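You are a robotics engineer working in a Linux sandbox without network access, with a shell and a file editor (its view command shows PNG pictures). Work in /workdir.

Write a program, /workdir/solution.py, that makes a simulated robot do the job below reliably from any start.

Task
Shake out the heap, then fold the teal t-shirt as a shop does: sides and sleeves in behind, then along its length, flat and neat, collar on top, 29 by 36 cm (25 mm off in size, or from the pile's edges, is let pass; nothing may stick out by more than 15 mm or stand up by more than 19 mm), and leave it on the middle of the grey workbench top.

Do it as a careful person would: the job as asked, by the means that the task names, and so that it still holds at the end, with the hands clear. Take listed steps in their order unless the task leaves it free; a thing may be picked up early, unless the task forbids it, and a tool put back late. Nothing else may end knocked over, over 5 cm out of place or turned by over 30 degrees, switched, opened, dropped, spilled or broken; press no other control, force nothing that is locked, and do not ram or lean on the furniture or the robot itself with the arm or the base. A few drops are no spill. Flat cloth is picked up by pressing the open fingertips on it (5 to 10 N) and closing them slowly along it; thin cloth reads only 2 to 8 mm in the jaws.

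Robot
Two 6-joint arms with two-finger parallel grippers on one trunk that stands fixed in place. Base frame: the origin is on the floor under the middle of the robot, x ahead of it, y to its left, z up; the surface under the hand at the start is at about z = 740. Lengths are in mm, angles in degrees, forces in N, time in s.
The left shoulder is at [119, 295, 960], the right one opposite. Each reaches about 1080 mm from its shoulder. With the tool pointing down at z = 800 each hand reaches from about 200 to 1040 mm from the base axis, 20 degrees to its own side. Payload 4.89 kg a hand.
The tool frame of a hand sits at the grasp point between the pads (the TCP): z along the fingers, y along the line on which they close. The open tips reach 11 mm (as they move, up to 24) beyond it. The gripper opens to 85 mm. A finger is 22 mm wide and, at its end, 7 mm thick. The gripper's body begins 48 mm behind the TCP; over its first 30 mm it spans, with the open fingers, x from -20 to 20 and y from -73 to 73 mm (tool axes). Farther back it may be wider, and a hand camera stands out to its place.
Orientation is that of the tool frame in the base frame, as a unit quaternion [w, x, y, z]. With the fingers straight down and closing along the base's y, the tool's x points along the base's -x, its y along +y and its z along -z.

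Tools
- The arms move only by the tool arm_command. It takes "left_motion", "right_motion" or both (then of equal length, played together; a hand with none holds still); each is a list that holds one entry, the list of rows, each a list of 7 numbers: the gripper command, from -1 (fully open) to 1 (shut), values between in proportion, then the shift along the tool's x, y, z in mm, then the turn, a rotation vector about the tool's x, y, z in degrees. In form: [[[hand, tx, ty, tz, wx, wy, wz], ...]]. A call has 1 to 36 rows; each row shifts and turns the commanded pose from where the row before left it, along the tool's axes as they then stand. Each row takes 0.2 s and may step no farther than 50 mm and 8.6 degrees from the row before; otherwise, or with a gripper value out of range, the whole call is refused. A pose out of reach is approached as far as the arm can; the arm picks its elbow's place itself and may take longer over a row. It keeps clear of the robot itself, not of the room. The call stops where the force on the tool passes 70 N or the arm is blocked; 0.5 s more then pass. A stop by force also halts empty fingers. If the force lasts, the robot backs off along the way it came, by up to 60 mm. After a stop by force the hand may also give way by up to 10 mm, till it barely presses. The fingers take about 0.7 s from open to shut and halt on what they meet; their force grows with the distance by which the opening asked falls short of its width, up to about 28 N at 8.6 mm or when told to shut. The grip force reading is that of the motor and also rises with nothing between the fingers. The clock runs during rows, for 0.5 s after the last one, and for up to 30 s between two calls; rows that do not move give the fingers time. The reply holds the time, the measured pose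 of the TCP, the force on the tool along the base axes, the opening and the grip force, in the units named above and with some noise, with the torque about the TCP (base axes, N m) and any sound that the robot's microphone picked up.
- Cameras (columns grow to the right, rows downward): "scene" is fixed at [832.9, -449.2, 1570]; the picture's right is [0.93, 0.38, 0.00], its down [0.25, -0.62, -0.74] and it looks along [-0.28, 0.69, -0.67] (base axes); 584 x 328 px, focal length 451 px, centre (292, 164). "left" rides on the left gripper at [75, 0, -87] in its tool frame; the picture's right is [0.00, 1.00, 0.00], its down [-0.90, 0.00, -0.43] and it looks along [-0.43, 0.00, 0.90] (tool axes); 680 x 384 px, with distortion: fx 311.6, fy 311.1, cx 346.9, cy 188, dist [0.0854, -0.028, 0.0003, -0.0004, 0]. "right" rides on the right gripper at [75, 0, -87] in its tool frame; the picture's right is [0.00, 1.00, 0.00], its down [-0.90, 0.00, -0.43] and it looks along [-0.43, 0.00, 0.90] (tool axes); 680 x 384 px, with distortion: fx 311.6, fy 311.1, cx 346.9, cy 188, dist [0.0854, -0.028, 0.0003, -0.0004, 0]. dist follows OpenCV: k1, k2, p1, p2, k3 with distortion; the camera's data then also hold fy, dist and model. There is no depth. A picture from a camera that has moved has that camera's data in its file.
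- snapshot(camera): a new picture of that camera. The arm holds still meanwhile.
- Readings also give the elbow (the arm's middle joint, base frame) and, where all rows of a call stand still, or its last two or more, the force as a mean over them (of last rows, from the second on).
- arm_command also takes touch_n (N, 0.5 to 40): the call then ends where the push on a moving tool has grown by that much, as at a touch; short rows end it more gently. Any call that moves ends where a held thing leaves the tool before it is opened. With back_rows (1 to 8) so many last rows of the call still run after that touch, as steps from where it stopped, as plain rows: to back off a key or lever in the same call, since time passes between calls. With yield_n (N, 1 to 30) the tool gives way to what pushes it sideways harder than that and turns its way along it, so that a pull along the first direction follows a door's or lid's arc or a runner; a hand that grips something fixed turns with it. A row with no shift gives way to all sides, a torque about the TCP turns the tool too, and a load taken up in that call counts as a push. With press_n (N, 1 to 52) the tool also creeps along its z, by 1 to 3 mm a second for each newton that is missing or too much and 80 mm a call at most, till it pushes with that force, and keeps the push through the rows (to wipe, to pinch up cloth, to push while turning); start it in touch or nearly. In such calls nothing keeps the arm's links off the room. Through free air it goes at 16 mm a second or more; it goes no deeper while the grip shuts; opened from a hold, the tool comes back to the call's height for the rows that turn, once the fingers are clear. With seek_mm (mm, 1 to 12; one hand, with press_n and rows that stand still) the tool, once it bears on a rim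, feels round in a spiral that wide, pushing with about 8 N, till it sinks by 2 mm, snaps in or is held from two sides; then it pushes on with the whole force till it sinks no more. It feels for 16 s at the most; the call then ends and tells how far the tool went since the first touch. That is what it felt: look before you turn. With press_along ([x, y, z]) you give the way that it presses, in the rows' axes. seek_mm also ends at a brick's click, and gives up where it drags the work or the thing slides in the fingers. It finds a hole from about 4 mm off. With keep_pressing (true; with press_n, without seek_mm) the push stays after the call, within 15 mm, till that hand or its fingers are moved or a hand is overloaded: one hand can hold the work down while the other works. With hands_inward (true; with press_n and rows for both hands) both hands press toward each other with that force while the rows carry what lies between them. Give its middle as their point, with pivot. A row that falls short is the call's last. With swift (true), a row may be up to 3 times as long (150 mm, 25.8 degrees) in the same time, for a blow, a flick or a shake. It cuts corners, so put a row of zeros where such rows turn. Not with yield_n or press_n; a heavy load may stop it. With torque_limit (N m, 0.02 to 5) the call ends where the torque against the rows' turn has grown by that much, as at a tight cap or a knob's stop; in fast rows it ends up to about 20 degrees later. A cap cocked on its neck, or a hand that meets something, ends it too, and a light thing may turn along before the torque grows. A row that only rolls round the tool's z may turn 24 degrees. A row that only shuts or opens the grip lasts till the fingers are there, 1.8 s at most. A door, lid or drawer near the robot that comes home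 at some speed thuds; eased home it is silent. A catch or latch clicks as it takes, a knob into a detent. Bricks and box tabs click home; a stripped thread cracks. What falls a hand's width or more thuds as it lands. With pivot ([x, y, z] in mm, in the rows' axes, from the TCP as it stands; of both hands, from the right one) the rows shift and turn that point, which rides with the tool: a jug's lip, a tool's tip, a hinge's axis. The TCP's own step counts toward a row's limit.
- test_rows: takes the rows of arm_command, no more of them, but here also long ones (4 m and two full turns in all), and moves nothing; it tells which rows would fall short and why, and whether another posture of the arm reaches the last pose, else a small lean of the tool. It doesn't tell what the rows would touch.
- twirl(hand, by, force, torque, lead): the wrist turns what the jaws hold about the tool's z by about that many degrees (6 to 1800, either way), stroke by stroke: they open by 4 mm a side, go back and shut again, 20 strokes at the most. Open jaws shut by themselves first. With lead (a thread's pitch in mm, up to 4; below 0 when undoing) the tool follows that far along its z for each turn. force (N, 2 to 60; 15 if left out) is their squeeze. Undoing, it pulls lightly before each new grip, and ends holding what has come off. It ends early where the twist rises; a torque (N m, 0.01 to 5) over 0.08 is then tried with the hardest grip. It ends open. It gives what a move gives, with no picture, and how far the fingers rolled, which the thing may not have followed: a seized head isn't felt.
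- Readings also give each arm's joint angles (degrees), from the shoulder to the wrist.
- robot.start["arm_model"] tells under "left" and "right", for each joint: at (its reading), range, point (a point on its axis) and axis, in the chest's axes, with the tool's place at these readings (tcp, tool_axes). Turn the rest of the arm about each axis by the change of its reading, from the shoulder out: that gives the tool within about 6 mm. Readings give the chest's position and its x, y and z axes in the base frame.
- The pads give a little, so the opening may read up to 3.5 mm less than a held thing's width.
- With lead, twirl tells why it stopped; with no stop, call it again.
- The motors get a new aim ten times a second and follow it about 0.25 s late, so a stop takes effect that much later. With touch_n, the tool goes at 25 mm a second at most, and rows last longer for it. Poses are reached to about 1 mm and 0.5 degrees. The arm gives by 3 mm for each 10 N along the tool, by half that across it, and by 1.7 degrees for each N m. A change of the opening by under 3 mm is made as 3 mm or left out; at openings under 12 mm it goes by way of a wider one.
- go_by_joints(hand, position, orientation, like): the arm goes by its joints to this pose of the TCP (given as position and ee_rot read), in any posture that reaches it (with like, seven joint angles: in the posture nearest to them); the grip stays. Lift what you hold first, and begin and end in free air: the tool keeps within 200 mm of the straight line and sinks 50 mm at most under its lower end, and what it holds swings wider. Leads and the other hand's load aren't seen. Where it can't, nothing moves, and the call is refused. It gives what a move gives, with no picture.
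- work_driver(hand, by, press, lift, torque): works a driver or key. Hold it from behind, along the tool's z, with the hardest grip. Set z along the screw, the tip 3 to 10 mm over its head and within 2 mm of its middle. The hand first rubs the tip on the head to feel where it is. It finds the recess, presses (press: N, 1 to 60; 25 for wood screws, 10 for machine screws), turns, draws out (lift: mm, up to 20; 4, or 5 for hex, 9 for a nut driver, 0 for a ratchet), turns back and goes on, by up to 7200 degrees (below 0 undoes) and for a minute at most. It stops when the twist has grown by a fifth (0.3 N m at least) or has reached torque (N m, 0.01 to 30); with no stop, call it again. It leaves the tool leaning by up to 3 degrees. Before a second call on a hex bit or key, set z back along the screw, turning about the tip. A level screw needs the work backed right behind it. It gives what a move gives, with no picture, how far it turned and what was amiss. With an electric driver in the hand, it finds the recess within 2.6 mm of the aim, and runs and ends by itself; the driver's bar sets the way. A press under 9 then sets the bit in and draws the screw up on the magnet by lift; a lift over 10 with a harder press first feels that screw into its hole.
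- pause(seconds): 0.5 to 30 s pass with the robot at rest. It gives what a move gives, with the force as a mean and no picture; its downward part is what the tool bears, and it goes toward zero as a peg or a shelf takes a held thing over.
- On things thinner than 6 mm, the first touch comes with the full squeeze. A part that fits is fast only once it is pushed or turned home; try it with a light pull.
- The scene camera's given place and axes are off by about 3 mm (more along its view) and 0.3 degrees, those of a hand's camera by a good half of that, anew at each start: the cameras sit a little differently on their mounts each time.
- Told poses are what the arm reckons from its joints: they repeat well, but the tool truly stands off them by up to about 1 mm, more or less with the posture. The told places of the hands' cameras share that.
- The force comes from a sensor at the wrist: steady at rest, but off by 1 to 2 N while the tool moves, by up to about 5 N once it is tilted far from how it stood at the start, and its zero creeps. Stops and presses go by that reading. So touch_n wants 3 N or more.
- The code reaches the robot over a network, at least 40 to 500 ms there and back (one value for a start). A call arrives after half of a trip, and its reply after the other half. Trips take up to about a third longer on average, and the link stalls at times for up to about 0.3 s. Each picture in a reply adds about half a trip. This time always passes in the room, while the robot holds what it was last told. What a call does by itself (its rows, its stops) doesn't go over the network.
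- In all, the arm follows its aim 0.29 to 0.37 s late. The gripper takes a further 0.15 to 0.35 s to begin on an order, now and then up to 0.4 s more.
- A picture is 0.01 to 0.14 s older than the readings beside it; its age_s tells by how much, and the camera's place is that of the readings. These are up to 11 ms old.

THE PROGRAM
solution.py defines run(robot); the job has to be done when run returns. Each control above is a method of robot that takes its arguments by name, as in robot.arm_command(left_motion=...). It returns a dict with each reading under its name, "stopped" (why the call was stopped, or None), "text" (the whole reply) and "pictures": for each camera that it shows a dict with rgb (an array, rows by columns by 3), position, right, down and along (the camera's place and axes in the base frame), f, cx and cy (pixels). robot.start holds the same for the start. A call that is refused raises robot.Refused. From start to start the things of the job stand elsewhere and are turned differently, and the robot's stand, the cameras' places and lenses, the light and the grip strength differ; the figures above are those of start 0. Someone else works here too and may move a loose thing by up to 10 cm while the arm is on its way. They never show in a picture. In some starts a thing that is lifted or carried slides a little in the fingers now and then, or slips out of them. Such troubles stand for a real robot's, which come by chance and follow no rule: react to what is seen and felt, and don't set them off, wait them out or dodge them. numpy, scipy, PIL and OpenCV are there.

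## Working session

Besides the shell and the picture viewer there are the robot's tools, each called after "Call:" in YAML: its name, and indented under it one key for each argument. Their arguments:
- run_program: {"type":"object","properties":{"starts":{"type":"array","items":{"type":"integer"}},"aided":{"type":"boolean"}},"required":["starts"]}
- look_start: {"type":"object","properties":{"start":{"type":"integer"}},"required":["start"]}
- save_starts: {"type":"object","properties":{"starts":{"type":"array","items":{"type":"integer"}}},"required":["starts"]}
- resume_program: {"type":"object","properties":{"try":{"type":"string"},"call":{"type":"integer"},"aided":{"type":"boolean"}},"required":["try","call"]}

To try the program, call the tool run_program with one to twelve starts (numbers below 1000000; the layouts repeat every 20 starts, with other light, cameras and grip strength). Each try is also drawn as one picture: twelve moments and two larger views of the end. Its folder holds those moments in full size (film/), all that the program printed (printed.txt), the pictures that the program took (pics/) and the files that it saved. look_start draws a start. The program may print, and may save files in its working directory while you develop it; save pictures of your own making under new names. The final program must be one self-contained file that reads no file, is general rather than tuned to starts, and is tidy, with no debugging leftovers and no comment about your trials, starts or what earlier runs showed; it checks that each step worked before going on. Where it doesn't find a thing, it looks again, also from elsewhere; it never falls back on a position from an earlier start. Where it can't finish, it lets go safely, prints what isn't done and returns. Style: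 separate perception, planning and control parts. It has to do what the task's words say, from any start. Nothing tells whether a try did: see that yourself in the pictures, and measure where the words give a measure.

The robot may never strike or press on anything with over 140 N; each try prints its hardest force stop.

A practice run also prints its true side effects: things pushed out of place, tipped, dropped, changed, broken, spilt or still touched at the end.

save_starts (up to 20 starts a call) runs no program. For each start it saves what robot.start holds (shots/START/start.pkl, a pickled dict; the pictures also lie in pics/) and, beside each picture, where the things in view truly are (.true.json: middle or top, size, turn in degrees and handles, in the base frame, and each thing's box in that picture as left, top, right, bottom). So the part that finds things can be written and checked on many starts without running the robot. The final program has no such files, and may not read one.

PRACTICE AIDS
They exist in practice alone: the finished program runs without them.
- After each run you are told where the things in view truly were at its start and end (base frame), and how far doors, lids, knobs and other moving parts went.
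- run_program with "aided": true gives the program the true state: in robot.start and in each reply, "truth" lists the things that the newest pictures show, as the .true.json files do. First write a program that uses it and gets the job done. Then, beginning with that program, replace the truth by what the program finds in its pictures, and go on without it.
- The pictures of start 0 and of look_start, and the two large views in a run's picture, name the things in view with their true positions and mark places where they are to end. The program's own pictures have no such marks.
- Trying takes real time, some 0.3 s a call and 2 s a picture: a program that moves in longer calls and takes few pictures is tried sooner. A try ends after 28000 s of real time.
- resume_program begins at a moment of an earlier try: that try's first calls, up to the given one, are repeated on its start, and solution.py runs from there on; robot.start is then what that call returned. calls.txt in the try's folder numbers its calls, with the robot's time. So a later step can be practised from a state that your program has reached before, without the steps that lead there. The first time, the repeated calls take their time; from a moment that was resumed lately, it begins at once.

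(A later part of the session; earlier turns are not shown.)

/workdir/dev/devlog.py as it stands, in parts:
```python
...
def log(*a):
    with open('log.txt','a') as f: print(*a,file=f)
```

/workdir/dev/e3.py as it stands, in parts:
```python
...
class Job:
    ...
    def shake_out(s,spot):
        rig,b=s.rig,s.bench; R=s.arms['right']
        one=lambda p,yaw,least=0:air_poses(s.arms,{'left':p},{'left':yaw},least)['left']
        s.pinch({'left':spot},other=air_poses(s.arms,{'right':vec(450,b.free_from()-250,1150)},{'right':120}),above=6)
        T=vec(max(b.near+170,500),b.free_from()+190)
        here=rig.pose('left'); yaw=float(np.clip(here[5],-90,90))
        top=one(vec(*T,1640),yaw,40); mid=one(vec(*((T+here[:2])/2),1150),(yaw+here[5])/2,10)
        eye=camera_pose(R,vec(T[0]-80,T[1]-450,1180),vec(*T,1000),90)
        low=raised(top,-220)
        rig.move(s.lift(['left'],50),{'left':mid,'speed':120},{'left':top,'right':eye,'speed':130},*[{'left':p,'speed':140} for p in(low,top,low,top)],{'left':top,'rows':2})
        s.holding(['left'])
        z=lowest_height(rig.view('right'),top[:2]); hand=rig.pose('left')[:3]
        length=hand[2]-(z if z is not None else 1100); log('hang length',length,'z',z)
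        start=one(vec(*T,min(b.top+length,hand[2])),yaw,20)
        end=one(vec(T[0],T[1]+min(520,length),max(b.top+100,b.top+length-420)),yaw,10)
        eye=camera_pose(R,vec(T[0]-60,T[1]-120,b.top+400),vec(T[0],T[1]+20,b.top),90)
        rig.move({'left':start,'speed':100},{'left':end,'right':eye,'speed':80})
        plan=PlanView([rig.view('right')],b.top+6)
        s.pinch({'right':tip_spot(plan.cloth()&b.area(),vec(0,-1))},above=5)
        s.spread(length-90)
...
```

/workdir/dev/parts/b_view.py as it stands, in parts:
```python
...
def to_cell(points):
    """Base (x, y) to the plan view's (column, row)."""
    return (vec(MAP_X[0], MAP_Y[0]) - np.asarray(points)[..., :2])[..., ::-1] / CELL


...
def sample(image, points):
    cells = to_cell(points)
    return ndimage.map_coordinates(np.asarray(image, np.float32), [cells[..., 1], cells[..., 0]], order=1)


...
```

```bash
cd /workdir/dev; cat parts/c_bench.py parts/d_tips.py parts/e_shirt.py parts/l_plan.py parts/m_control.py
```

```text
# =============================================================================
# Perception: the bench and what else stands on it
# =============================================================================

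class Bench:
    """The bench top: its edges in the base frame, its height, and the part that is free."""

    def __init__(self, near, far, right, left, top):
        self.near, self.far, self.right, self.left, self.top = near, far, right, left, top
        self.middle = vec(near + far, right + left) / 2
        self.things = np.zeros((0, 2))

    def area(self, margin=0.0):
        return ((GRID[..., 0] > self.near + margin) & (GRID[..., 0] < self.far - margin)
                & (GRID[..., 1] > self.right + margin) & (GRID[..., 1] < self.left - margin))

    def free_from(self, low=-np.inf, high=np.inf):
        """The y at which the free part of the top begins, for x between these bounds."""
        blocking = self.things[(self.things[:, 0] > low) & (self.things[:, 0] < high)]
        return max(self.right, blocking[:, 1].max(initial=-np.inf))


def colour_steps(plan, axis):
    """How sharply the colour changes along one axis of the plan view; nan where nothing is seen."""
    total, weights = 0, 0
    for view, (pixels, weight) in zip(plan.views, plan.layers):
        flat = cv2.GaussianBlur(cv2.remap(np.log(view.rgb + 8), pixels, None, cv2.INTER_LINEAR), (0, 0), 1.2)
        change = np.roll(flat, 3, axis) - np.roll(flat, -3, axis)
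        shade = change.mean(-1, keepdims=True)
        usable = morph(weight > 1e-4, cv2.MORPH_ERODE, 15) * (1.0 if view.on_hand else 0.3)
        total = total + usable * (0.5 * np.abs(shade[..., 0]) + 2 * np.linalg.norm(change - shade, axis=-1))
        weights = weights + usable
    return np.where(weights > 0, total / np.maximum(weights, 1e-6), np.nan)


def find_bench(plan, inside):
    """The bench round this point of it, by the first long straight edge to each side; None if one is unseen."""
    def edge(steps, places, across, band, start, way):
        lines = steps[:, (across > band[0]) & (across < band[1])]
        enough = np.isfinite(lines).sum(1) > 40
        strength = np.zeros(len(places))
        strength[enough] = np.nanpercentile(lines[enough], 35, axis=1)
        order = np.argsort(way * places)
        order = order[way * (places[order] - start) > 200]
        hits = np.flatnonzero(strength[order] > 0.13)
        if not len(hits):
            return None
        close = order[hits[0]:hits[0] + 8]
        return float(np.average(places[close], weights=np.maximum(strength[close] - strength[close].max() / 2, 0)))

    along_x, along_y = colour_steps(plan, 0), colour_steps(plan, 1).T
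    band = (inside[1] - 250, inside[1] + 500)
    near, far = (edge(along_x, MAP_X, MAP_Y, band, inside[0], way) for way in (-1, 1))
    if near is None or far is None:
        return None
    right, left = (edge(along_y, MAP_Y, MAP_X, (near + 20, far - 20), inside[1], way) for way in (-1, 1))
    return None if right is None or left is None else Bench(near, far, right, left, plan.height)


def find_things(views, bench):
    """Outline points of whatever else stands on the bench, to the right of the shirt."""
    plan = PlanView([view for view in views if view.on_hand], bench.top + 35)
    steps = np.fmax(colour_steps(plan, 0), colour_steps(plan, 1))
    shirt = morph(plan.teal > 0.25, cv2.MORPH_DILATE, 40)
    edges = (np.nan_to_num(steps) > 0.11) & bench.area(45) & ~shirt & (GRID[..., 1] < bench.middle[1] - 100)
    count, labels, stats, _ = cv2.connectedComponentsWithStats(edges.astype(np.uint8))
    long = [i for i in range(1, count) if max(stats[i, 2:4]) * CELL > 110]
    return GRID[np.isin(labels, long)][::5]


# =============================================================================
# Perception: the ends of the cloth
# =============================================================================

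def tip_towards(mask, direction, inset=24.0):
    """A place to pinch just inside the cloth's farthest point that way, and the bearing into the cloth there."""
    points = GRID[morph(mask, cv2.MORPH_OPEN, 5)]
    reach = points @ direction
    tip = points[reach > reach.max() - 3]
    tip = tip[np.argmin(np.linalg.norm(tip - tip.mean(0), axis=1))]
    inwards = unit(points[np.linalg.norm(points - tip, axis=1) < 60].mean(0) - tip)
    return tip + inwards * inset, bearing(inwards)


def lowest_height(view, line):
    """The height of the lowest cloth that hangs on the vertical line through this point; None if none shows."""
    mask = largest_blob(morph((view.tealness() > 0.55) & view.free, cv2.MORPH_OPEN, 5))
    rows, columns = np.nonzero(mask[::2, ::2])
    if len(rows) < 40:
        return None
    rays = view.rays(np.column_stack([columns, rows]) * 2.0)
    across = line - view.eye[:2]
    return float(np.min(view.eye[2] + rays[:, 2] * (across @ across) / np.maximum(rays[:, :2] @ across, 1e-6)))


# =============================================================================
# Perception: the shirt's outline
# =============================================================================
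# The shirt's own frame has u across it from the middle and v up from the hem.

HALF_WIDTH, LENGTH = 231.0, 660.0
HEM_CORNER, ARMPIT, CUFF_LOW, CUFF_TIP = vec(HALF_WIDTH, 0), vec(HALF_WIDTH, 386), vec(275, 364), vec(355, 497)
NECK_SIDE, COLLAR_TIP, NAPE = vec(88, 648), vec(76, LENGTH), vec(0, 636)
PATTERN = {"hem": (vec(0, 0), HEM_CORNER), "side": (HEM_CORNER, ARMPIT), "cuff": (ARMPIT, CUFF_LOW, CUFF_TIP),
           "shoulder": (CUFF_TIP, vec(192, 604), NECK_SIDE), "neck": (NECK_SIDE, COLLAR_TIP, vec(45, 641), NAPE)}


def pattern_outline(step=8.0):
    """Points along the flat shirt's outline, their outward normals, and the part and side of each."""
    points, normals, parts = [], [], []
    for name, corners in PATTERN.items():
        for a, b in zip(corners[:-1], corners[1:]):
            count = max(1, int(round(norm(b - a) / step)))
            for side in (-1, 1):
                points += [(a + (b - a) * (k + 0.5) / count) * (side, 1) for k in range(count)]
                normals += [-left_of(unit(b - a)) * (side, 1)] * count
                parts += [(name, side)] * count
    return np.array(points), np.array(normals), parts


PATTERN_POINTS, PATTERN_NORMALS, PATTERN_PARTS = pattern_outline()
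PATTERN_TREE = spatial.cKDTree(np.hstack([PATTERN_POINTS, 22 * PATTERN_NORMALS]))


def outline(mask, step=8.0):
    """Evenly spaced points along a blob's edge, with their outward normals."""
    contour = max(cv2.findContours(mask.astype(np.uint8), cv2.RETR_EXTERNAL, cv2.CHAIN_APPROX_NONE)[0], key=len)
    points = ndimage.gaussian_filter1d(to_base(contour[:, 0]), 1.5, axis=0, mode="wrap")
    run = np.concatenate([[0], np.cumsum(np.linalg.norm(np.diff(points, axis=0), axis=1))])
    points = np.column_stack([np.interp(np.arange(0, run[-1], step), run, points[:, k]) for k in (0, 1)])
    tangents = np.roll(points, -1, 0) - np.roll(points, 1, 0)
    normals = tangents[:, ::-1] * (1, -1) / np.maximum(np.linalg.norm(tangents, axis=1, keepdims=True), 1e-6)
    normals *= np.sign(np.sum(normals * (points - points.mean(0))))
    return points + normals * CELL / 2, normals


class Placement:
    """The flat shirt laid over the plan view: the middle of its hem, and the bearing from there to the collar."""

    def __init__(self, origin, angle):
        self.origin, self.angle = np.array(origin, float), angle
        self.up = heading(angle)
        self.axes = np.array([-left_of(self.up), self.up])

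    def at(self, u, v):
        return self.origin + vec(u, v) @ self.axes

    def own(self, points):
        return (np.asarray(points) - self.origin) @ self.axes.T

    def misfit(self, points, normals):
        """For each outline point: how far it is off the pattern, how far outwards, and the nearest pattern point."""
        own = self.own(points)
        distance, index = PATTERN_TREE.query(np.hstack([own, 22 * normals @ self.axes.T]))
        return distance, np.sum((own - PATTERN_POINTS[index]) * PATTERN_NORMALS[index], 1), index

    def refined(self, points, normals, widths=(25, 18, 12, 9, 9)):
        placement = self
        for width in widths:
            distance, off, index = placement.misfit(points, normals)
            weight = np.exp(-(distance / width) ** 2 / 4)
            lever, normal = points - points.mean(0), PATTERN_NORMALS[index] @ placement.axes
            slopes = np.column_stack([normal, (lever[:, 0] * normal[:, 1] - lever[:, 1] * normal[:, 0]) / 300])
            slopes = slopes * weight[:, None]
            step = np.linalg.solve(slopes.T @ slopes + 0.3 * np.eye(3), slopes.T @ (off * weight))
            shift = step[:2] + left_of(placement.origin - points.mean(0)) * step[2] / 300
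            placement = Placement(placement.origin + shift, placement.angle + np.degrees(step[2] / 300))
        return placement

    def score(self, points, normals):
        """The length of outline that lies on the pattern, less what sticks out of it."""
        own = self.own(points)
        half = np.vstack([corner for corners in PATTERN.values() for corner in corners]).astype(np.float32)
        depth = np.array([cv2.pointPolygonTest(half, (abs(u) + 1e-3, v), True) for u, v in own.tolist()])
        on = np.exp(-(self.misfit(points, normals)[0] / 11) ** 2 / 2)
        return 8.0 * float(on.sum() - np.clip(-depth / 40 - 0.4, 0, 1.5).sum())

    def matched(self, points, normals, within=14.0):
        """The share of each part and side of the pattern that the outline follows."""
        tree = spatial.cKDTree(np.hstack([self.own(points), 12 * normals @ self.axes.T]))
        near = tree.query(np.hstack([PATTERN_POINTS, 12 * PATTERN_NORMALS]))[0] < within
        return {part: float(np.mean(near[[p == part for p in PATTERN_PARTS]])) for part in set(PATTERN_PARTS)}


def place_pattern(points, normals):
    """The ways in which the flat shirt can lie under this outline, as (score, placement), best first."""
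    guesses, size, step = [], 240, 10.0
    for angle in range(0, 360, 5):
        axes = Placement((0, 0), angle).axes
        i, j = np.nonzero(normals @ (PATTERN_NORMALS @ axes).T > 0.96)
        cells = np.clip(((points[i] - PATTERN_POINTS[j] @ axes - points.mean(0)) / step + size / 2), 0, size - 1)
        votes = np.zeros((size, size), np.float32)
        np.add.at(votes, tuple(cells.astype(int).T), 1)
        votes = cv2.GaussianBlur(votes, (0, 0), 1.0)
        for _ in range(2):
            peak = np.unravel_index(np.argmax(votes), votes.shape)
            guesses.append((float(votes[peak]), (vec(*peak) + 0.5 - size / 2) * step + points.mean(0), angle))
            cv2.circle(votes, (int(peak[1]), int(peak[0])), 6, 0, -1)
    found = []
    for _, origin, angle in sorted(guesses, key=lambda guess: -guess[0])[:36]:
        placement = Placement(origin, angle).refined(points, normals)
        found.append((placement.score(points, normals), placement))
    return sorted(found, key=lambda entry: -entry[0])


def print_area(plan, mask):
    """How many square millimetres of the white chest print show."""
    light = plan.merge([view.rgb[..., 0] for view in plan.views])
    inner = morph(mask, cv2.MORPH_ERODE, 12)
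    if not inner.any():
        return 0.0
    return float(np.sum(inner & (light > 2.0 * np.median(light[inner])) & (plan.teal < 0.6)) * CELL ** 2)


# =============================================================================
# Planning: where to take hold of the shirt
# =============================================================================

PILE_WIDTH, PILE_LENGTH = 290.0, 360.0
FOLD_U = PILE_WIDTH / 2
SHIRT_AREA = 300000.0
Spot = namedtuple("Spot", "point closing")
Hold = namedtuple("Hold", "collar hem swap exact")


def shoulder_height(u):
    line = np.array(PATTERN["shoulder"][::-1])
    return float(np.interp(abs(u), line[:, 0], line[:, 1]))


class Layout:
    """How the shirt lies on the bench, as one look shows it."""

    def __init__(self, plan, bench):
        self.bench = bench
        self.mask = plan.cloth() & bench.area()
        self.share = self.mask.sum() * CELL ** 2 / SHIRT_AREA
        self.known = self.face_up = False
        if self.share < 0.05:
            return
        points, normals = outline(self.mask)
        real = (sample(bench.area(8), points) > 0.5) & (sample(plan.seen, points + 8 * normals) > 0.9)
        self.points, self.normals = points[real], normals[real]
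        found = place_pattern(self.points, self.normals)
        self.score, self.placement = found[0]
        self.rival = max([0] + [score for score, other in found if abs(wrap(other.angle - self.placement.angle)) > 30])
        self.known = self.score > 560 and self.score - self.rival > 200
        self.matched = self.placement.matched(self.points, self.normals)
        self.print = print_area(plan, self.mask)
        self.face_up = self.print > 200

    def edge_along(self, start, direction, reach=45.0):
        """How far from the start the cloth ends that way, if it does so within reach."""
        steps = np.arange(-reach, reach, 1.0)
        inside = sample(self.mask, start + steps[:, None] * direction) > 0.5
        return float(steps[inside].max()) if inside[0] and not inside[-1] else None

    def side_is_flat(self, side):
        at, near = self.placement.at, self.bench.near
        sleeve = self.matched["cuff", side] > 0.6 or sample(self.mask, at(side * 280, 450)) > 0.5 and (
            at(side * CUFF_TIP[0], CUFF_TIP[1])[0] < near + 15)
        return bool(sleeve and self.matched["side", side] > 0.75 and self.matched["hem", side] > 0.7
                    and self.matched["shoulder", side] > 0.5)


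def tip_spot(mask, direction):
    point, inwards = tip_towards(mask, unit(direction))
    return Spot(point, inwards + 90)


def side_holds(layout, side):
    """Ways to hold one side of the shirt, as (cost, spot at the collar end, spot at the hem, on the fold line)."""
    place = layout.placement
    across, outwards = place.angle + 90, side * place.axes[0]

    def on_edge(u, v, way):
        off = layout.edge_along(place.at(side * u, v), way * place.up, 22)
        return None if off is None else Spot(place.at(side * u, v + way * (off - 20)), across)

    corner = tip_spot(layout.mask & (np.linalg.norm(GRID - place.at(side * HALF_WIDTH, 0), axis=-1) < 130),
                      outwards - place.up) if np.min(
        np.linalg.norm(layout.points - place.at(side * HALF_WIDTH, 0), axis=1)) < 70 else None
    hem = on_edge(FOLD_U, 0, -1) if layout.matched["hem", side] > 0.7 else None
    shoulder = on_edge(FOLD_U, shoulder_height(FOLD_U), 1)
    ways = []
    if hem and shoulder:
        flat = layout.side_is_flat(side)
        ways.append((0 if flat else 2, shoulder, hem, flat))
    if corner:
        for cost, u in ((3, FOLD_U), (3.5, NECK_SIDE[0] + 10)):
            top = on_edge(u, shoulder_height(u), 1)
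            if top:
                ways.append((cost, top, corner, False))
        top = tip_spot(layout.mask, outwards + 0.8 * place.up)
        u, v = place.own(top.point)
        if v > 420 and side * u > 60:
            ways.append((4 + 1.5 * (side * u > 260), top, corner, False))
    return ways


def can_pinch(arms, bench, spots):
    poses = {hand: pinch_pose(arms[hand], vec(*spot.point, bench.top), spot.closing, 45, 90)
             for hand, spot in spots.items()}
    return all(pose is not None for pose in poses.values()) and (len(poses) < 2 or clearance(arms, poses) > 15)


def choose_side_hold(layout, arms):
    """The best hold along a side: the right hand at the collar end, or else the left, to change hands after."""
    options = []
    for side in (1, -1):
        for cost, collar, hem, exact in side_holds(layout, side):
            exact = exact and side == 1
            options.append((cost - exact, len(options), Hold(collar, hem, False, exact)))
            options.append((cost + 2.2, len(options), Hold(collar, hem, True, False)))
    for _, _, hold in sorted(options):
        if can_pinch(arms, layout.bench, dict(zip(HANDS[::1 if hold.swap else -1], (hold.collar, hold.hem)))):
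            return hold
    return None


def overhangs(placement, collar, hem):
    """How far the shirt reaches beyond the collar-end spot, beyond the hem spot, and down from the line between."""
    top, bottom = placement.own(collar.point), placement.own(hem.point)
    along = unit(top - bottom)
    return (float(np.max((PATTERN_POINTS - top) @ along)), float(np.max((bottom - PATTERN_POINTS) @ along)),
            float(np.max(np.abs((PATTERN_POINTS - top) @ left_of(along)))))


def choose_tips(layout, arms):
    """Two neighbouring tips of a half-spread shirt for the two hands; None if it has none within reach."""
    hull = to_base(cv2.convexHull(cv2.findNonZero(layout.mask.astype(np.uint8)))[:, 0])
    gaps = spatial.distance.cdist(hull, hull)
    ends = hull[list(np.unravel_index(np.argmax(gaps), gaps.shape))]
    aside = (hull - ends[0]) @ left_of(unit(ends[1] - ends[0]))
    if np.abs(aside).max() < 170:
        return None
    third = tip_spot(layout.mask, left_of(unit(ends[1] - ends[0])) * np.sign(aside[np.argmax(np.abs(aside))]))
    for end, other in sorted((ends, ends[::-1]), key=lambda pair: pair[0][1]):
        tip = tip_spot(layout.mask, end - other)
        for spots in ({"left": third, "right": tip}, {"left": tip, "right": third}):
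            if norm(tip.point - third.point) > 280 and can_pinch(arms, layout.bench, spots):
                return spots
    return None


def choose_tip(layout, arms, attempt):
    """A tip that sticks far out of the heap and that the left hand reaches; another one at each attempt."""
    cloth = GRID[layout.mask]
    middle = cloth.mean(0)
    first = bearing(cloth[np.argmax(np.linalg.norm(cloth - middle, axis=1))] - middle)
    for step in range(attempt, attempt + 12):
        spot = tip_spot(layout.mask & layout.bench.area(12), heading(first + 137 * step))
        if can_pinch(arms, layout.bench, {"left": spot}):
            return spot
    raise OutOfReach("the shirt lies out of reach")


# =============================================================================
# Control: moving the hands and taking pictures
# =============================================================================

class Rig:
    """The robot as the job uses it: poses in the base frame in, readings out."""

    def __init__(self, robot):
        self.robot = robot
        self.readings = robot.start
        chest = np.array(robot.start["chest position"], float)
        self.arms = {hand: Arm(hand, robot.start["arm_model"][hand], chest) for hand in HANDS}
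        self.jaws = {hand: min(OPEN, self.width(hand)) for hand in HANDS}
        self.gains = {}

    def width(self, hand):
        return self.readings[hand + "_width"]

    def force(self, hand):
        return np.array(self.readings[hand + "_wrist_force"], float)

    def pose(self, hand):
        w, x, y, z = self.readings[hand + "_ee_rot"]
        lean, yaw = lean_and_yaw(Rotation.from_quat([x, y, z, w]).as_matrix())
        pose = vec(*self.readings[hand + "_position"], *lean, yaw)
        roll = self.arms[hand].side * self.readings[hand + "_joint angles"][6]
        pose[5] += 360 * round((roll - self.arms[hand].links(pose)[2]) / 360)
        return pose

    def view(self, camera):
        picture = self.robot.snapshot(camera=camera)["pictures"][camera]
        return View(picture, robot_balls(self.arms, self.readings), self.gains.get(camera, 1.0))

    def move(self, *legs, **options):
        """Play legs in turn. A leg maps hands to a pose, or to a pose and a jaw opening;
        "speed" (mm a row) or "rows" set its pace, "ease" spreads the jaws' move over it."""
        hands = [hand for hand in HANDS if any(hand in leg for leg in legs)]
        now = {hand: np.append(self.pose(hand), self.jaws[hand]) for hand in hands}
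        tracks = {hand: [] for hand in hands}
        swift = any(leg.get("speed", 45) > 48 for leg in legs)
        for leg in legs:
            goal = {hand: np.append(leg.get(hand, []), now[hand][len(leg.get(hand, [])):]) for hand in hands}
            count = leg.get("rows", 1)
            for hand in hands:
                change = goal[hand] - now[hand]
                count = max(count, int(np.ceil(norm(change[:3]) / leg.get("speed", 45))),
                            int(np.ceil(np.hypot(norm(change[3:5]), change[5]) / (20 if swift else 6.6))))
            for hand in hands:
                for step in range(1, count + 1):
                    state = now[hand] + (goal[hand] - now[hand]) * step / count
                    state[6] = state[6] if leg.get("ease") else goal[hand][6]
                    tracks[hand].append(state)
            now = goal
        return self.play(tracks, **({"swift": True} if swift else {}), **options)

    def play(self, tracks, **options):
        """Run equally long tracks of states (pose and jaw opening); tells why they stopped early, if so."""
        length = len(next(iter(tracks.values())))
        for first in range(0, length, 36):
            motions = {}
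            for hand, track in tracks.items():
                last, rows = self.pose(hand), []
                for state in track[first:first + 36]:
                    axes = tool_axes(last)
                    spin = Rotation.from_matrix(axes.T @ tool_axes(state)).as_rotvec(degrees=True)
                    rows.append([float(np.clip(1 - 2 * state[6] / OPEN, -1, 1)),
                                 *(axes.T @ (state[:3] - last[:3])).tolist(), *spin.tolist()])
                    last = state
                motions[hand + "_motion"] = [rows]
                self.jaws[hand] = float(last[6])
            self.readings = self.robot.arm_command(**motions, **options)
            if self.readings["stopped"]:
                return self.readings["stopped"]
        return None
```

```bash
cd /workdir/dev; cat build.py devlog.py fake.py t8.py fitshow.py show.py load.py; nproc
```

```text
"""build.py EXP : solution.py = parts + experiment file (development build)"""
import sys,glob
src=''.join(open(f).read() for f in sorted(glob.glob('/workdir/dev/parts/*.py')))
open('/workdir/dev/sol.py','w').write(src)
if len(sys.argv)>1:
    src+='\n\nimport sys; sys.path.insert(0,"/workdir/dev")\nfrom devlog import Logged\n'+open(sys.argv[1]).read()
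    open('/workdir/solution.py','w').write(src)
"""Development only: wraps the robot to log calls, pictures and truth."""
import time,pickle,numpy as np
class Logged:
    def __init__(s,robot):
        s._r=robot; s.Refused=robot.Refused; s.t0=time.time(); s.n=0; s.k=0
        s.start=dict(robot.start); s.last=s.start; s.truth=s.start.get('truth')
        if 'arm_model' not in s.start:
            s.start['arm_model']=pickle.load(open('/workdir/shots/0/start.pkl','rb'))['arm_model']
    def shirt(s):
        sh=[t for t in (s.truth or []) if 'shirt' in t['name']]
        return sh[0] if sh else None
    def __getattr__(s,name):
        f=getattr(s._r,name)
        def g(**kw):
            t=time.time(); r=f(**kw); s.k+=1
            if r.get('truth'): s.truth=r['truth']
            if name=='snapshot':
                cam=kw['camera']
                pickle.dump(dict(pic=r['pictures'][cam],truth=r.get('truth'),state={k:v for k,v in s.last.items() if k not in('pictures','text')},cam=cam),open('s%03d_%s.pkl'%(s.k,cam),'wb'))
                sh=s.shirt()
                log('  #%d snap'%s.k,cam,'' if not sh or not r.get('truth') else 'oc %s neck %s open %.2f top %d'%(np.array(sh['own_corners'],int).tolist(),np.array(sh['neck'],int).tolist(),sh['lies_open'],sh['top_z']))
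            elif 'time' in r:
                hs=[h for h in('left','right') if h+'_motion' in kw]
                log('  #%d [%4.0f +%.0f] t=%.1f (+%.1f, %s rows)'%(s.k,time.time()-s.t0,time.time()-t,r['time'],r['time']-s.last.get('time',0),len(kw[hs[0]+'_motion'][0]) if hs else name),{k:v for k,v in kw.items() if 'motion' not in k} or '',*['%s %s F%s w%.1f g%.0f'%(h[0].upper(),np.round(r[h+'_position']).astype(int).tolist(),r[h+'_wrist_force'],r[h+'_width'],r[h+'_grasp_force']) for h in hs],r['stopped'] or '',*[l for l in r['text'].split('\n') if not l.startswith(('left_','right_','time','chest','left joints','right joints','stopped'))])
                s.last=r
            return r
        return g
def log(*a):
    with open('log.txt','a') as f: print(*a,file=f)
"""A kinematic stand-in for the robot: catches crashes and bad rows before a real run."""
import pickle,numpy as np,sys,os,glob
from scipy.spatial.transform import Rotation as Rot
sys.path.insert(0,'/workdir/dev')
import sol
class Fake:
    class Refused(Exception): pass
    def __init__(s,k,pics):
        s.start=pickle.load(open('/workdir/shots/%d/start.pkl'%k,'rb')); s.r={k:v for k,v in s.start.items() if k!='pictures'}
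        s.arms={h:sol.Arm(h,s.start['arm_model'][h],np.array(s.start['chest position'])) for h in sol.HANDS}
        s.pics=pics; s.yaw={h:0 for h in sol.HANDS}
    def arm_command(s,**kw):
        r=dict(s.r); n=0
        for h in sol.HANDS:
            if h+'_motion' not in kw: continue
            rows=kw[h+'_motion'][0]; n=len(rows); assert 1<=n<=36
            p=np.array(r[h+'_position']); q=r[h+'_ee_rot']; R=Rot.from_quat([*q[1:],q[0]]); f=3 if kw.get('swift') else 1
            for i,row in enumerate(rows):
                assert np.linalg.norm(row[1:4])<=50*f and np.linalg.norm(row[4:])<=8.6*f and abs(row[0])<=1,(h,i,row)
                p=p+R.apply(row[1:4]); R=R*Rot.from_rotvec(row[4:],degrees=True)
                l,y=sol.lean_and_yaw(R.as_matrix()); s.yaw[h]+=sol.wrap(y-s.yaw[h]); pose=sol.vec(*p,*l,s.yaw[h])
                if not s.arms[h].reaches(pose,-3): print('UNREACHABLE',h,i,pose.round().tolist(),np.round(np.linalg.norm(s.arms[h].links(pose)[0]-s.arms[h].base)),np.round(s.arms[h].links(pose)[2:],2))
            q=R.as_quat(); r[h+'_position']=p.tolist(); r[h+'_ee_rot']=[q[3],*q[:3]]; r[h+'_width']=max(4,(1-row[0])*42.5); r[h+'_grasp_force']=30 if row[0]>0.95 else 0
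            j=list(r[h+'_joint angles']); j[6]=s.arms[h].side*s.arms[h].links(pose)[2]; r[h+'_joint angles']=j
            r[h+'_wrist_force']=[0,0,7 if 'press_n' in kw else 0]
        r['time']+=n*0.2+0.8; r['stopped']=None; r['text']=''; s.r=r; return r
    def pause(s,seconds): return s.r
    def snapshot(s,camera): return {'pictures':{camera:s.pics(camera)}}
"""dry run with synthetic plan views"""
import os,sys,glob,pickle,numpy as np; sys.path.insert(0,'/workdir/dev'); sys.path.insert(0,'/workdir')
from fake import Fake
import solution as S
os.makedirs('/tmp/fk',exist_ok=True); os.chdir('/tmp/fk')
class Plan:
    def __init__(s,mask,face): s.mask=mask; s.seen=np.ones_like(mask); s.face=face
    def cloth(s): return s.mask
def shirt(p,lo=-999,hi=999,top=999):
    half=np.vstack([c for cs in S.PATTERN.values() for c in cs]); full=np.vstack([half,half[::-1]*(-1,1)])
    m=S.filled(np.array([p.at(*q) for q in full])); o=p.own(S.GRID)
    return m&(o[...,0]>lo)&(o[...,0]<hi)&(o[...,1]<top)
S.print_area=lambda plan,m: 1000*getattr(plan,'face',0)
for k in map(int,sys.argv[1:]):
    open('log.txt','w'); print('== start',k)
    f=Fake(k,lambda cam: pickle.load(open(glob.glob('/workdir/runs/005_start%d/s*%s.pkl'%(k,cam))[0],'rb'))['pic'])
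    j=S.Job(S.Logged(f)); seq=[]
    def look():
        b=j.bench; y0=b.free_from()
        if not seq:
            Y1=S.Placement((b.near+363,y0+665),-90); Y2=S.Placement((b.near+300,y0+30),90); X1=S.Placement((b.near+560,b.middle[1]+130),180)
            tri=S.filled(np.array([(b.near+40,y0+60),(b.near+40,y0+780),(b.near+450,y0+500)]))
            swapped=S.filled(np.array([(b.near+40,y0+55),(b.near+40,y0+500),(b.near+480,y0+500),(b.near+480,y0+55)]))
            seq.extend([(tri,0),(shirt(X1,top=505),0),(shirt(Y2,-231,231),0),(swapped,0),(shirt(Y1,-145),1),(shirt(Y1,-145),0),(shirt(Y1,-145,145),0),(shirt(Y1,-145,145),0)]); j.i=0
        j.rig.move({**{h:S.camera_pose(j.arms[h],S.vec(b.near+230,(y0+b.left)/2+dy,1400),S.vec(b.near+340,(y0+b.left)/2+dy,740),180) for h,dy in(('left',180),('right',-230))},'speed':140})
        l=S.Layout(Plan(*seq[min(j.i,len(seq)-1)]),b); j.i+=1; S.log('LOOK',l.known,round(l.score),round(l.rival),round(l.placement.angle)); return l
    j.look=look
    j.run()
    print(''.join(l[:230].rstrip()+'\n' for l in open('log.txt') if not l.startswith('  #')))
"""fitshow.py out cols scale run:groups ... : plan views with the pattern fit"""
from load import *
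def draw_fit(im,p,col):
    half=np.vstack([c for cs in PATTERN.values() for c in cs]); full=np.vstack([half,half[::-1]*(-1,1)])
    poly(im,[p.at(*q) for q in full],col)
def one(fs,name):
    vs=[load(f) for f in fs]; pl=PlanView(vs,745); im=picture(pl); m=pl.cloth()
    t=time.time(); P,N=outline(m); F=place_pattern(P,N); t=time.time()-t
    s,p=F[0]; rival=[(round(a),round(b.angle)) for a,b in F if abs(wrap(b.angle-p.angle))>45][:1]
    M=p.matched(P,N)
    print(name,'area %.2f'%(m.sum()*CELL**2/330000),'score %.0f angle %.0f'%(s,p.angle),'rival',rival,'print %.0f'%print_area(pl,m),' '.join('%s %.1f/%.1f'%(k,M[k,-1],M[k,1]) for k in PATTERN),'t %.1f'%t)
    draw_fit(im,p,(0,255,255)); sh=[v.shirt for v in vs if v.shirt]; truth_marks(im,sh[-1] if sh else None)
    return im[90:500,80:530]
if __name__=='__main__':
    ims=[];lab=[]
    for a in sys.argv[4:]:
        r,g=a.split(':')
        for run in sorted(glob.glob('/workdir/runs/'+r)):
            G=groups(run)
            if g=='*': G=[x for x in G if len(x)>=3]
            for k in (range(len(G)) if g=='*' else map(int,g.split(','))):
                if k>=len(G): continue
                lab.append(run.split('/')[-1].replace('start','')+' '+os.path.basename(G[k][0])[:4]); ims.append(one(G[k],lab[-1]))
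    mont(ims,int(sys.argv[2]),sys.argv[1],float(sys.argv[3]),lab)
"""show.py out cols scale run:group ... ; run:* for all groups"""
from load import *
def plan_image(fs,z=745):
    vs=[load(f) for f in fs]; pl=PlanView(vs,z); im=picture(pl); m=pl.cloth()
    im[morph(m,cv2.MORPH_DILATE,2.5)^m]=(0,255,255); truth_marks(im,[v.shirt for v in vs if v.shirt][-1] if any(v.shirt for v in vs) else None)
    return im[70:520,70:560]
if __name__=='__main__':
    ims=[];lab=[]
    for a in sys.argv[4:]:
        r,g=a.split(':')
        for run in sorted(glob.glob('/workdir/runs/'+r)):
            G=groups(run)
            for k in (range(len(G)) if g=='*' else map(int,g.split(','))):
                if k>=len(G): continue
                ims.append(plan_image(G[k])); lab.append(run.split('/')[-1].replace('start','')+' '+os.path.basename(G[k][0])[:4])
    mont(ims,int(sys.argv[2]),sys.argv[1],float(sys.argv[3]),lab)
import sys,pickle,glob,time,os; sys.path.insert(0,'/workdir/dev')
from sol import *; from mont import mont
_s=pickle.load(open('/workdir/shots/0/start.pkl','rb'))
ARMS={h:Arm(h,_s['arm_model'][h],np.array(_s['chest position'])) for h in HANDS}
GAINS={}
def gains(run,cam):
    k=(run.split('start')[-1],cam)
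    if k not in GAINS:
        f=sorted(glob.glob(run+'/s[0-9]*%s.pkl'%cam))[0]; d=pickle.load(open(f,'rb'))
        GAINS[k]=d['gains'] if d.get('gains') is not None else View(d['pic'],robot_balls(ARMS,d['state'])).grey_gains(vec(700,250),740)
    return GAINS[k]
def load(f):
    d=pickle.load(open(f,'rb')); v=View(d['pic'],robot_balls(ARMS,d['state']),gains(os.path.dirname(f),d['cam'])); v.d=d; v.name=os.path.basename(f)[:-4]
    sh=[t for t in (d['truth'] or []) if 'shirt' in t['name']]; v.shirt=sh[0] if sh else None
    return v
def groups(run):
    """snapshots with consecutive call numbers"""
    out=[];last=-9
    for f in sorted(glob.glob(run+'/s[0-9]*.pkl')):
        k=int(os.path.basename(f)[1:4])
        if k!=last+1: out.append([])
        out[-1].append(f); last=k
    return out
def picture(pl): return np.ascontiguousarray(np.clip(pl.merge([v.rgb[...,::-1] for v in pl.views]),0,255).astype(np.uint8))
def poly(im,pts,col,closed=True): cv2.polylines(im,[np.round(to_cell(np.array(pts))*8).astype(np.int32)],closed,col,1,cv2.LINE_AA,3)
def dot(im,p,col,r=3,txt=None):
    c=tuple(np.round(to_cell(np.array(p,float))).astype(int).tolist()); cv2.circle(im,c,r,col,-1)
    if txt: cv2.putText(im,txt,(c[0]+4,c[1]-4),0,0.45,col,1)
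def truth_marks(im,sh):
    if sh:
        for p,t in zip(sh['own_corners']+[sh['neck']],['A','B','S','T','N']): dot(im,p[:2],(0,0,255),2,t)
2
```

```bash
cd /workdir/dev; python - <<'E'
s=open('e3.py').read()
s=s.replace("length=hand[2]-(z if z is not None else 1100); log('hang length',length,'z',z)","length=float(np.clip(hand[2]-z if z is not None else 700,450,900)); log('hang length',length,'z',z)")
open('e3.py','w').write(s)
E
python build.py e3.py; time python t8.py 4 0 2>&1 | cut -c1-220; cat e2.py | sed -n 1,200p | grep -n "length" 
```

```text
== start 4
Traceback (most recent call last):
  File "/workdir/dev/t8.py", line 28, in <module>
    j.run()
    ~~~~~^^
  File "/workdir/solution.py", line 988, in run
    hold=choose_side_hold(layout,s.arms) if layout.known and rnd else None
         ~~~~~~~~~~~~~~~~^^^^^^^^^^^^^^^
  File "/workdir/solution.py", line 686, in choose_side_hold
    for cost, collar, hem, exact in side_holds(layout, side):
                                    ~~~~~~~~~~^^^^^^^^^^^^^^
  File "/workdir/solution.py", line 662, in side_holds
    flat = layout.side_is_flat(side)
  File "/workdir/solution.py", line 635, in side_is_flat
    sleeve = self.matched["cuff", side] > 0.6 or sample(self.mask, at(side * 280, 450)) > 0.5 and (
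                                                 ~~~~~~^^^^^^^^^^^^^^^^^^^^^^^^^^^^^^^^
  File "/workdir/solution.py", line 156, in sample
    return ndimage.map_coordinates(np.asarray(image, np.float32), [cells[..., 1], cells[..., 0]], order=1)
           ~~~~~~~~~~~~~~~~~~~~~~~^^^^^^^^^^^^^^^^^^^^^^^^^^^^^^^^^^^^^^^^^^^^^^^^^^^^^^^^^^^^^^^^^^^^^^^^
RuntimeError: input and output rank must be > 0
46:        length=hand[2]-(z if z is not None else 1300); log('hang length',length,'z',z)
47:        if z is not None and z<b.top+20: length=930
48:        start=nearest_air_pose(L,vec(*T,min(b.top+length,hand[2])),yaw,20)
49:        end=nearest_air_pose(L,vec(T[0],T[1]+min(520,length),max(b.top+100,b.top+length-420)),yaw,10)
54:        return length,tip,inw
67:            length,tip,inw=s.hang()
68:            if length>860 or i==2: break
73:        sep=min(length,950)-120; yl=b.left-40
real	0m2.229s
user	0m2.745s
sys	0m0.159s
```

```bash
cd /workdir/dev; python - <<'E'
s=open('parts/b_view.py').read()
s=s.replace("""    cells = to_cell(points)
    return ndimage.map_coordinates(np.asarray(image, np.float32), [cells[..., 1], cells[..., 0]], order=1)""","""    cells = to_cell(np.reshape(points, (-1, 2)))
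    values = ndimage.map_coordinates(np.asarray(image, np.float32), cells.T[::-1], order=1)
    return values.reshape(np.shape(points)[:-1])""")
open('parts/b_view.py','w').write(s)
s=open('e3.py').read()
s=s.replace("length=float(np.clip(hand[2]-z if z is not None else 700,450,900)); log","length=900 if z is not None and z<b.top+20 else float(np.clip(hand[2]-z if z is not None else 700,450,900)); log")
open('e3.py','w').write(s)
E
python build.py e3.py; time python t8.py 4 0 2>&1 | cut -c1-220
```

```text
== start 4
bench [ 444. 1238. -345.  872.] 22.5
ROUND 0
pinch scheme 1 {'left': [719.0, 363.0, 762.0, -0.0, 0.0, 126.0]}
hang length 900 z -2972744861.2156167
pinch scheme 0 {'right': [817.0, 171.0, 764.0, 1.0, 20.0, 86.0]}
taut 1285.0000000000005
LOOK True 663 429 235
ROUND 1
HOLD False False [-166.  561.] [-232.   19.] face up False over 125 18 524
pinch scheme 1 {'right': [496.0, 113.0, 762.0, 0.0, 0.0, 75.0], 'left': [861.0, 520.0, 762.0, 0.0, 0.0, 7.0]}
taut 971.1249656206178
LOOK True 1574 335 180
ROUND 2
HOLD False False [-330.  488.] [-212.   22.] face up False over 102 129 663
pinch scheme 0 {'right': [517.0, 63.0, 762.0, 0.0, 0.0, 60.0], 'left': [979.0, 186.0, 764.0, 11.0, -11.0, 135.0]}
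taut 905.8568560618041
LOOK True 1701 979 90
ROUND 3
HOLD True False [145. 605.] [145.  19.] face up False over 53 19 498
pinch scheme 1 {'left': [889.0, 657.0, 762.0, -0.0, 0.0, 90.0], 'right': [889.0, 61.0, 764.0, -0.0, 30.0, 90.0]}
LOOK False 1044 1043 0
pinch scheme 0 {'right': [503.0, 96.0, 762.0, 0.0, 0.0, 49.0], 'left': [902.0, 96.0, 762.0, -0.0, 0.0, 131.0]}
taut 1010.8846153846155
LOOK True 1433 896 270
ROUND 4
HOLD False True [145. 604.] [145.  19.] face up True over 54 19 498
pinch scheme 1 {'right': [661.0, 83.0, 762.0, -0.0, 0.0, 90.0], 'left': [660.0, 668.0, 762.0, -0.0, 0.0, 90.0]}
taut 1051.8846153846152
LOOK True 1433 896 270
ROUND 5
far edge [1.0, 1.0, 1.0, 1.0, 1.0, 0.0, 0.0, 0.0, 0.0] fold at 144.0
pinch scheme 0 {'right': [491.0, 218.0, 762.0, -0.0, 0.0, 90.0], 'left': [592.0, 665.0, 762.0, -0.0, 0.0, 90.0]}
LOOK False 701 661 270
edges {-1: [0.0, 0.0, 0.0, 0.0, 0.0, 0.0, 0.0, 0.0, -1.0, -1.0], 1: [-1.0, -1.0, -1.0, -1.0, -1.0, -1.0, -1.0, -1.0, 0.0, 0.0]}
pinch scheme 1 {'right': [699.0, 74.0, 761.0, 0.0, 0.0, 0.0], 'left': [913.0, 74.0, 762.0, 5.0, 0.0, 0.0]}
LENGTH high True D 343.60216179435037
  at 604 70 {'right': [699.0, 84.0, 810.0, 0.0, 0.0, 0.0], 'left': [915.0, 84.0, 810.0, 4.0, -1.0, 0.0]} clear 14
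  at 614 130 {'right': [699.0, 74.0, 870.0, 0.0, 0.0, 0.0], 'left': [915.0, 74.0, 870.0, 7.0, -3.0, 0.0]} clear 3
  at 782 290 {'right': [699.0, -95.0, 1030.0, 0.0, 0.0, 0.0], 'left': [915.0, -94.0, 1030.0, 31.0, -19.0, 0.0]} clear 11
hem seen 260.1496104134064 truth 343.60216179435037
  at 634 290 {'right': [699.0, 54.0, 1030.0, 0.0, 0.0, 0.0], 'left': [915.0, 54.0, 1030.0, 18.0, -8.0, 0.0]} clear -19
  at 426 130 {'right': [699.0, 262.0, 870.0, 11.0, 2.0, 0.0], 'left': [915.0, 262.0, 870.0, 0.0, -10.0, 0.0]} clear 73
  at 336 62 {'right': [699.0, 352.0, 802.0, 28.0, 14.0, 0.0], 'left': [915.0, 352.0, 802.0, 0.0, -20.0, 0.0]} clear 98
  at 316 46 {'right': [699.0, 372.0, 786.0, 33.0, 15.0, 0.0], 'left': [915.0, 372.0, 786.0, 0.0, -25.0, 0.0]} clear 100
LOOK False 701 661 270

== start 0
bench [ 247. 1045. -344.  870.] 52.5
ROUND 0
pinch scheme 1 {'left': [523.0, 368.0, 762.0, -0.0, 0.0, 124.0]}
hang length 900 z -99703.16318866753
pinch scheme 0 {'right': [632.0, 181.0, 762.0, 0.0, 0.0, 74.0]}
taut 1284.9999999999995
LOOK True 663 429 235
ROUND 1
HOLD False False [-166.  561.] [-232.   19.] face up False over 125 18 524
pinch scheme 1 {'right': [301.0, 143.0, 762.0, 0.0, 0.0, 75.0], 'left': [666.0, 550.0, 762.0, 0.0, 0.0, 7.0]}
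taut 971.1249656206178
LOOK True 1588 326 180
ROUND 2
HOLD False False [-330.  490.] [-212.   21.] face up False over 101 128 663
pinch scheme 0 {'right': [320.0, 63.0, 762.0, 0.0, 0.0, 60.0], 'left': [788.0, 182.0, 762.0, -0.0, 0.0, 135.0]}
taut 908.2798617705613
LOOK True 1695 997 90
ROUND 3
HOLD True False [145. 606.] [145.  19.] face up False over 52 19 498
pinch scheme 1 {'left': [692.0, 688.0, 762.0, -0.0, 0.0, 90.0], 'right': [693.0, 101.0, 762.0, -0.0, 0.0, 90.0]}
LOOK False 1044 1043 0
pinch scheme 0 {'right': [314.0, 125.0, 762.0, 0.0, 0.0, 48.0], 'left': [721.0, 131.0, 762.0, -0.0, 0.0, 94.0]}
taut 1011.8846153846155
LOOK True 1433 895 270
ROUND 4
HOLD False True [145. 605.] [145.  19.] face up True over 53 19 498
pinch scheme 1 {'right': [464.0, 113.0, 762.0, 0.0, 0.0, 90.0], 'left': [465.0, 699.0, 762.0, 0.0, 0.0, 90.0]}
taut 1052.8846153846152
LOOK True 1433 895 270
ROUND 5
far edge [1.0, 1.0, 1.0, 1.0, 1.0, 1.0, 2.0, 2.0, 2.0] fold at 144.0
pinch scheme 0 {'right': [295.0, 249.0, 762.0, 0.0, 0.0, 90.0], 'left': [397.0, 696.0, 762.0, 0.0, 0.0, 90.0]}
LOOK False 703 662 270
edges {-1: [1.0, 1.0, 1.0, 1.0, 1.0, 1.0, 1.0, 1.0, 1.0, 1.0], 1: [-2.0, -2.0, -2.0, -2.0, -2.0, -2.0, -2.0, -2.0, -2.0, -2.0]}
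pinch scheme 1 {'right': [503.0, 104.0, 761.0, 0.0, 0.0, 0.0], 'left': [719.0, 104.0, 761.0, 0.0, 0.0, 0.0]}
LENGTH high True D 373.5776600918011
  at 604 70 {'right': [503.0, 114.0, 810.0, 0.0, 0.0, 0.0], 'left': [719.0, 114.0, 810.0, 0.0, -0.0, 0.0]} clear 29
  at 614 130 {'right': [503.0, 104.0, 870.0, 0.0, 0.0, 0.0], 'left': [719.0, 104.0, 870.0, 0.0, -0.0, 0.0]} clear 29
  at 812 290 {'right': [503.0, -94.0, 1030.0, 0.0, 0.0, 0.0], 'left': [719.0, -94.0, 1030.0, 0.0, -0.0, 0.0]} clear 44
hem seen None truth 373.5776600918011
  at 664 290 {'right': [503.0, 54.0, 1030.0, 0.0, 0.0, 0.0], 'left': [719.0, 54.0, 1030.0, 0.0, -0.0, 0.0]} clear 33
  at 456 130 {'right': [503.0, 262.0, 870.0, 0.0, -10.0, 0.0], 'left': [719.0, 262.0, 870.0, 0.0, -10.0, 0.0]} clear 23
  at 366 62 {'right': [503.0, 352.0, 802.0, 8.0, -6.0, 0.0], 'left': [719.0, 352.0, 802.0, 0.0, -20.0, 0.0]} clear 62
  at 346 46 {'right': [503.0, 372.0, 786.0, 12.0, -4.0, 0.0], 'left': [719.0, 372.0, 786.0, 0.0, -25.0, 0.0]} clear 76
LOOK False 703 662 270

real	0m6.085s
user	0m7.275s
sys	0m0.290s
```

Call:
run_program:
  starts: [0,1,2,3,4,5]
  aided: true

```text
start 0: the program ran to its end; ended at 208 s after 81 calls; force stops 0; side effects: none; picture: runs/007_start0/film.png
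truly, at the start (base frame, mm): teal t-shirt middle [592.0, 276.0, 786.0], its own corners (two of the hem, then the upper outer ends) [[494.0, 319.0, 742.0], [525.0, 300.0, 741.0], [495.0, 237.0, 770.0], [496.0, 250.0, 744.0]], the middle of its top edge [650.0, 255.0, 819.0], 12% lying open; washing basket middle [801.0, -118.0, 775.0], turned -173.0 degrees
truly, at the end (base frame, mm): middle of the grey workbench top top [605.0, 260.0, 740.0], turned -90.0 degrees; teal t-shirt middle [667.0, 264.0, 754.0], its own corners (two of the hem, then the upper outer ends) [[609.0, 400.0, 753.0], [748.0, 384.0, 749.0], [748.0, 295.0, 749.0], [545.0, 293.0, 752.0]], the middle of its top edge [681.0, 384.0, 770.0], 26% lying open

start 1: the program ran to its end; ended at 272 s after 109 calls; force stops 0; side effects: none; picture: runs/007_start1/film.png
truly, at the start (base frame, mm): teal t-shirt middle [589.0, 285.0, 781.0], its own corners (two of the hem, then the upper outer ends) [[494.0, 272.0, 749.0], [597.0, 307.0, 741.0], [503.0, 178.0, 748.0], [514.0, 349.0, 741.0]], the middle of its top edge [695.0, 250.0, 744.0], 12% lying open; washing basket middle [735.0, -160.0, 775.0], turned 178.0 degrees
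truly, at the end (base frame, mm): middle of the grey workbench top top [605.0, 260.0, 740.0], turned -90.0 degrees; teal t-shirt middle [626.0, 353.0, 744.0], its own corners (two of the hem, then the upper outer ends) [[803.0, 742.0, 751.0], [385.0, 688.0, 743.0], [321.0, 139.0, 741.0], [655.0, 217.0, 748.0]], the middle of its top edge [693.0, 49.0, 742.0], 82% lying open
not ready

start 2: the program ran to its end; ended at 313 s after 127 calls; force stops 0; side effects: none; picture: runs/007_start2/film.png
truly, at the start (base frame, mm): teal t-shirt middle [651.0, 105.0, 781.0], its own corners (two of the hem, then the upper outer ends) [[746.0, 117.0, 749.0], [643.0, 83.0, 741.0], [738.0, 212.0, 748.0], [726.0, 40.0, 741.0]], the middle of its top edge [545.0, 139.0, 744.0], 12% lying open; washing basket middle [647.0, -302.0, 775.0], turned 173.0 degrees
truly, at the end (base frame, mm): middle of the grey workbench top top [655.0, 110.0, 740.0], turned -90.0 degrees; teal t-shirt middle [567.0, 360.0, 748.0], its own corners (two of the hem, then the upper outer ends) [[862.0, 93.0, 765.0], [892.0, 480.0, 742.0], [541.0, 455.0, 741.0], [344.0, 86.0, 741.0]], the middle of its top edge [347.0, 463.0, 742.0], 74% lying open
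not ready

start 3: the program ran to its end; ended at 197 s after 103 calls; force stops 0; side effects: none; picture: runs/007_start3/film.png
truly, at the start (base frame, mm): teal t-shirt middle [749.0, 213.0, 786.0], its own corners (two of the hem, then the upper outer ends) [[847.0, 171.0, 742.0], [815.0, 189.0, 741.0], [845.0, 253.0, 770.0], [844.0, 239.0, 744.0]], the middle of its top edge [691.0, 235.0, 819.0], 12% lying open; washing basket middle [716.0, -173.0, 775.0], turned 154.0 degrees
truly, at the end (base frame, mm): middle of the grey workbench top top [755.0, 210.0, 740.0], turned -90.0 degrees; teal t-shirt middle [619.0, 467.0, 748.0], its own corners (two of the hem, then the upper outer ends) [[589.0, 164.0, 742.0], [535.0, 254.0, 750.0], [433.0, 774.0, 751.0], [955.0, 395.0, 743.0]], the middle of its top edge [733.0, 694.0, 746.0], 70% lying open
not ready

start 4: the program ran to its end; ended at 310 s after 109 calls; force stops 0; side effects: none; picture: runs/007_start4/film.png
truly, at the start (base frame, mm): teal t-shirt middle [792.0, 276.0, 786.0], its own corners (two of the hem, then the upper outer ends) [[694.0, 318.0, 742.0], [725.0, 300.0, 741.0], [695.0, 237.0, 770.0], [696.0, 250.0, 744.0]], the middle of its top edge [850.0, 255.0, 819.0], 12% lying open; washing basket middle [851.0, -168.0, 775.0], turned -159.0 degrees
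truly, at the end (base frame, mm): middle of the grey workbench top top [805.0, 260.0, 740.0], turned -90.0 degrees; teal t-shirt middle [794.0, 354.0, 744.0], its own corners (two of the hem, then the upper outer ends) [[591.0, 708.0, 742.0], [861.0, 696.0, 746.0], [799.0, 180.0, 755.0], [497.0, 167.0, 742.0]], the middle of its top edge [853.0, 56.0, 742.0], 77% lying open
not ready

start 5: the program crashed; ended at 96 s after 44 calls; force stops 0; side effects: shirt on the floor; picture: runs/007_start5/film.png
truly, at the start (base frame, mm): teal t-shirt middle [751.0, 105.0, 781.0], its own corners (two of the hem, then the upper outer ends) [[846.0, 117.0, 749.0], [743.0, 82.0, 741.0], [838.0, 212.0, 748.0], [826.0, 40.0, 741.0]], the middle of its top edge [645.0, 139.0, 744.0], 12% lying open
truly, at the end (base frame, mm): middle of the grey workbench top top [755.0, 110.0, 740.0], turned -90.0 degrees; teal t-shirt middle [353.0, 475.0, 33.0], its own corners (two of the hem, then the upper outer ends) [[337.0, 596.0, 14.0], [142.0, 518.0, 2.0], [413.0, 360.0, 1.0], [454.0, 464.0, 1.0]], the middle of its top edge [394.0, 420.0, 3.0], 19% lying open
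Traceback (most recent call last):
  File "solution.py", line 1008, in run
    Job(Logged(robot)).run()
    ~~~~~~~~~~~~~~~~~~~~~~^^
  File "solution.py", line 1000, in run
    layout=s.look()
  File "solution.py", line 836, in look
    log('LOOK share %.2f score %.0f rival %.0f angle %.0f print %.0f'%(l.share,l.score,l.rival,l.placement.angle,l.print),' '.join('%s %.1f/%.1f'%(k,l.matched[k,-1],l.matched[k,1]) for k in PATTERN))
                                                                               ^^^^^^^
AttributeError: 'Layout' object has no attribute 'score'. Did you mean: 'share'?
```

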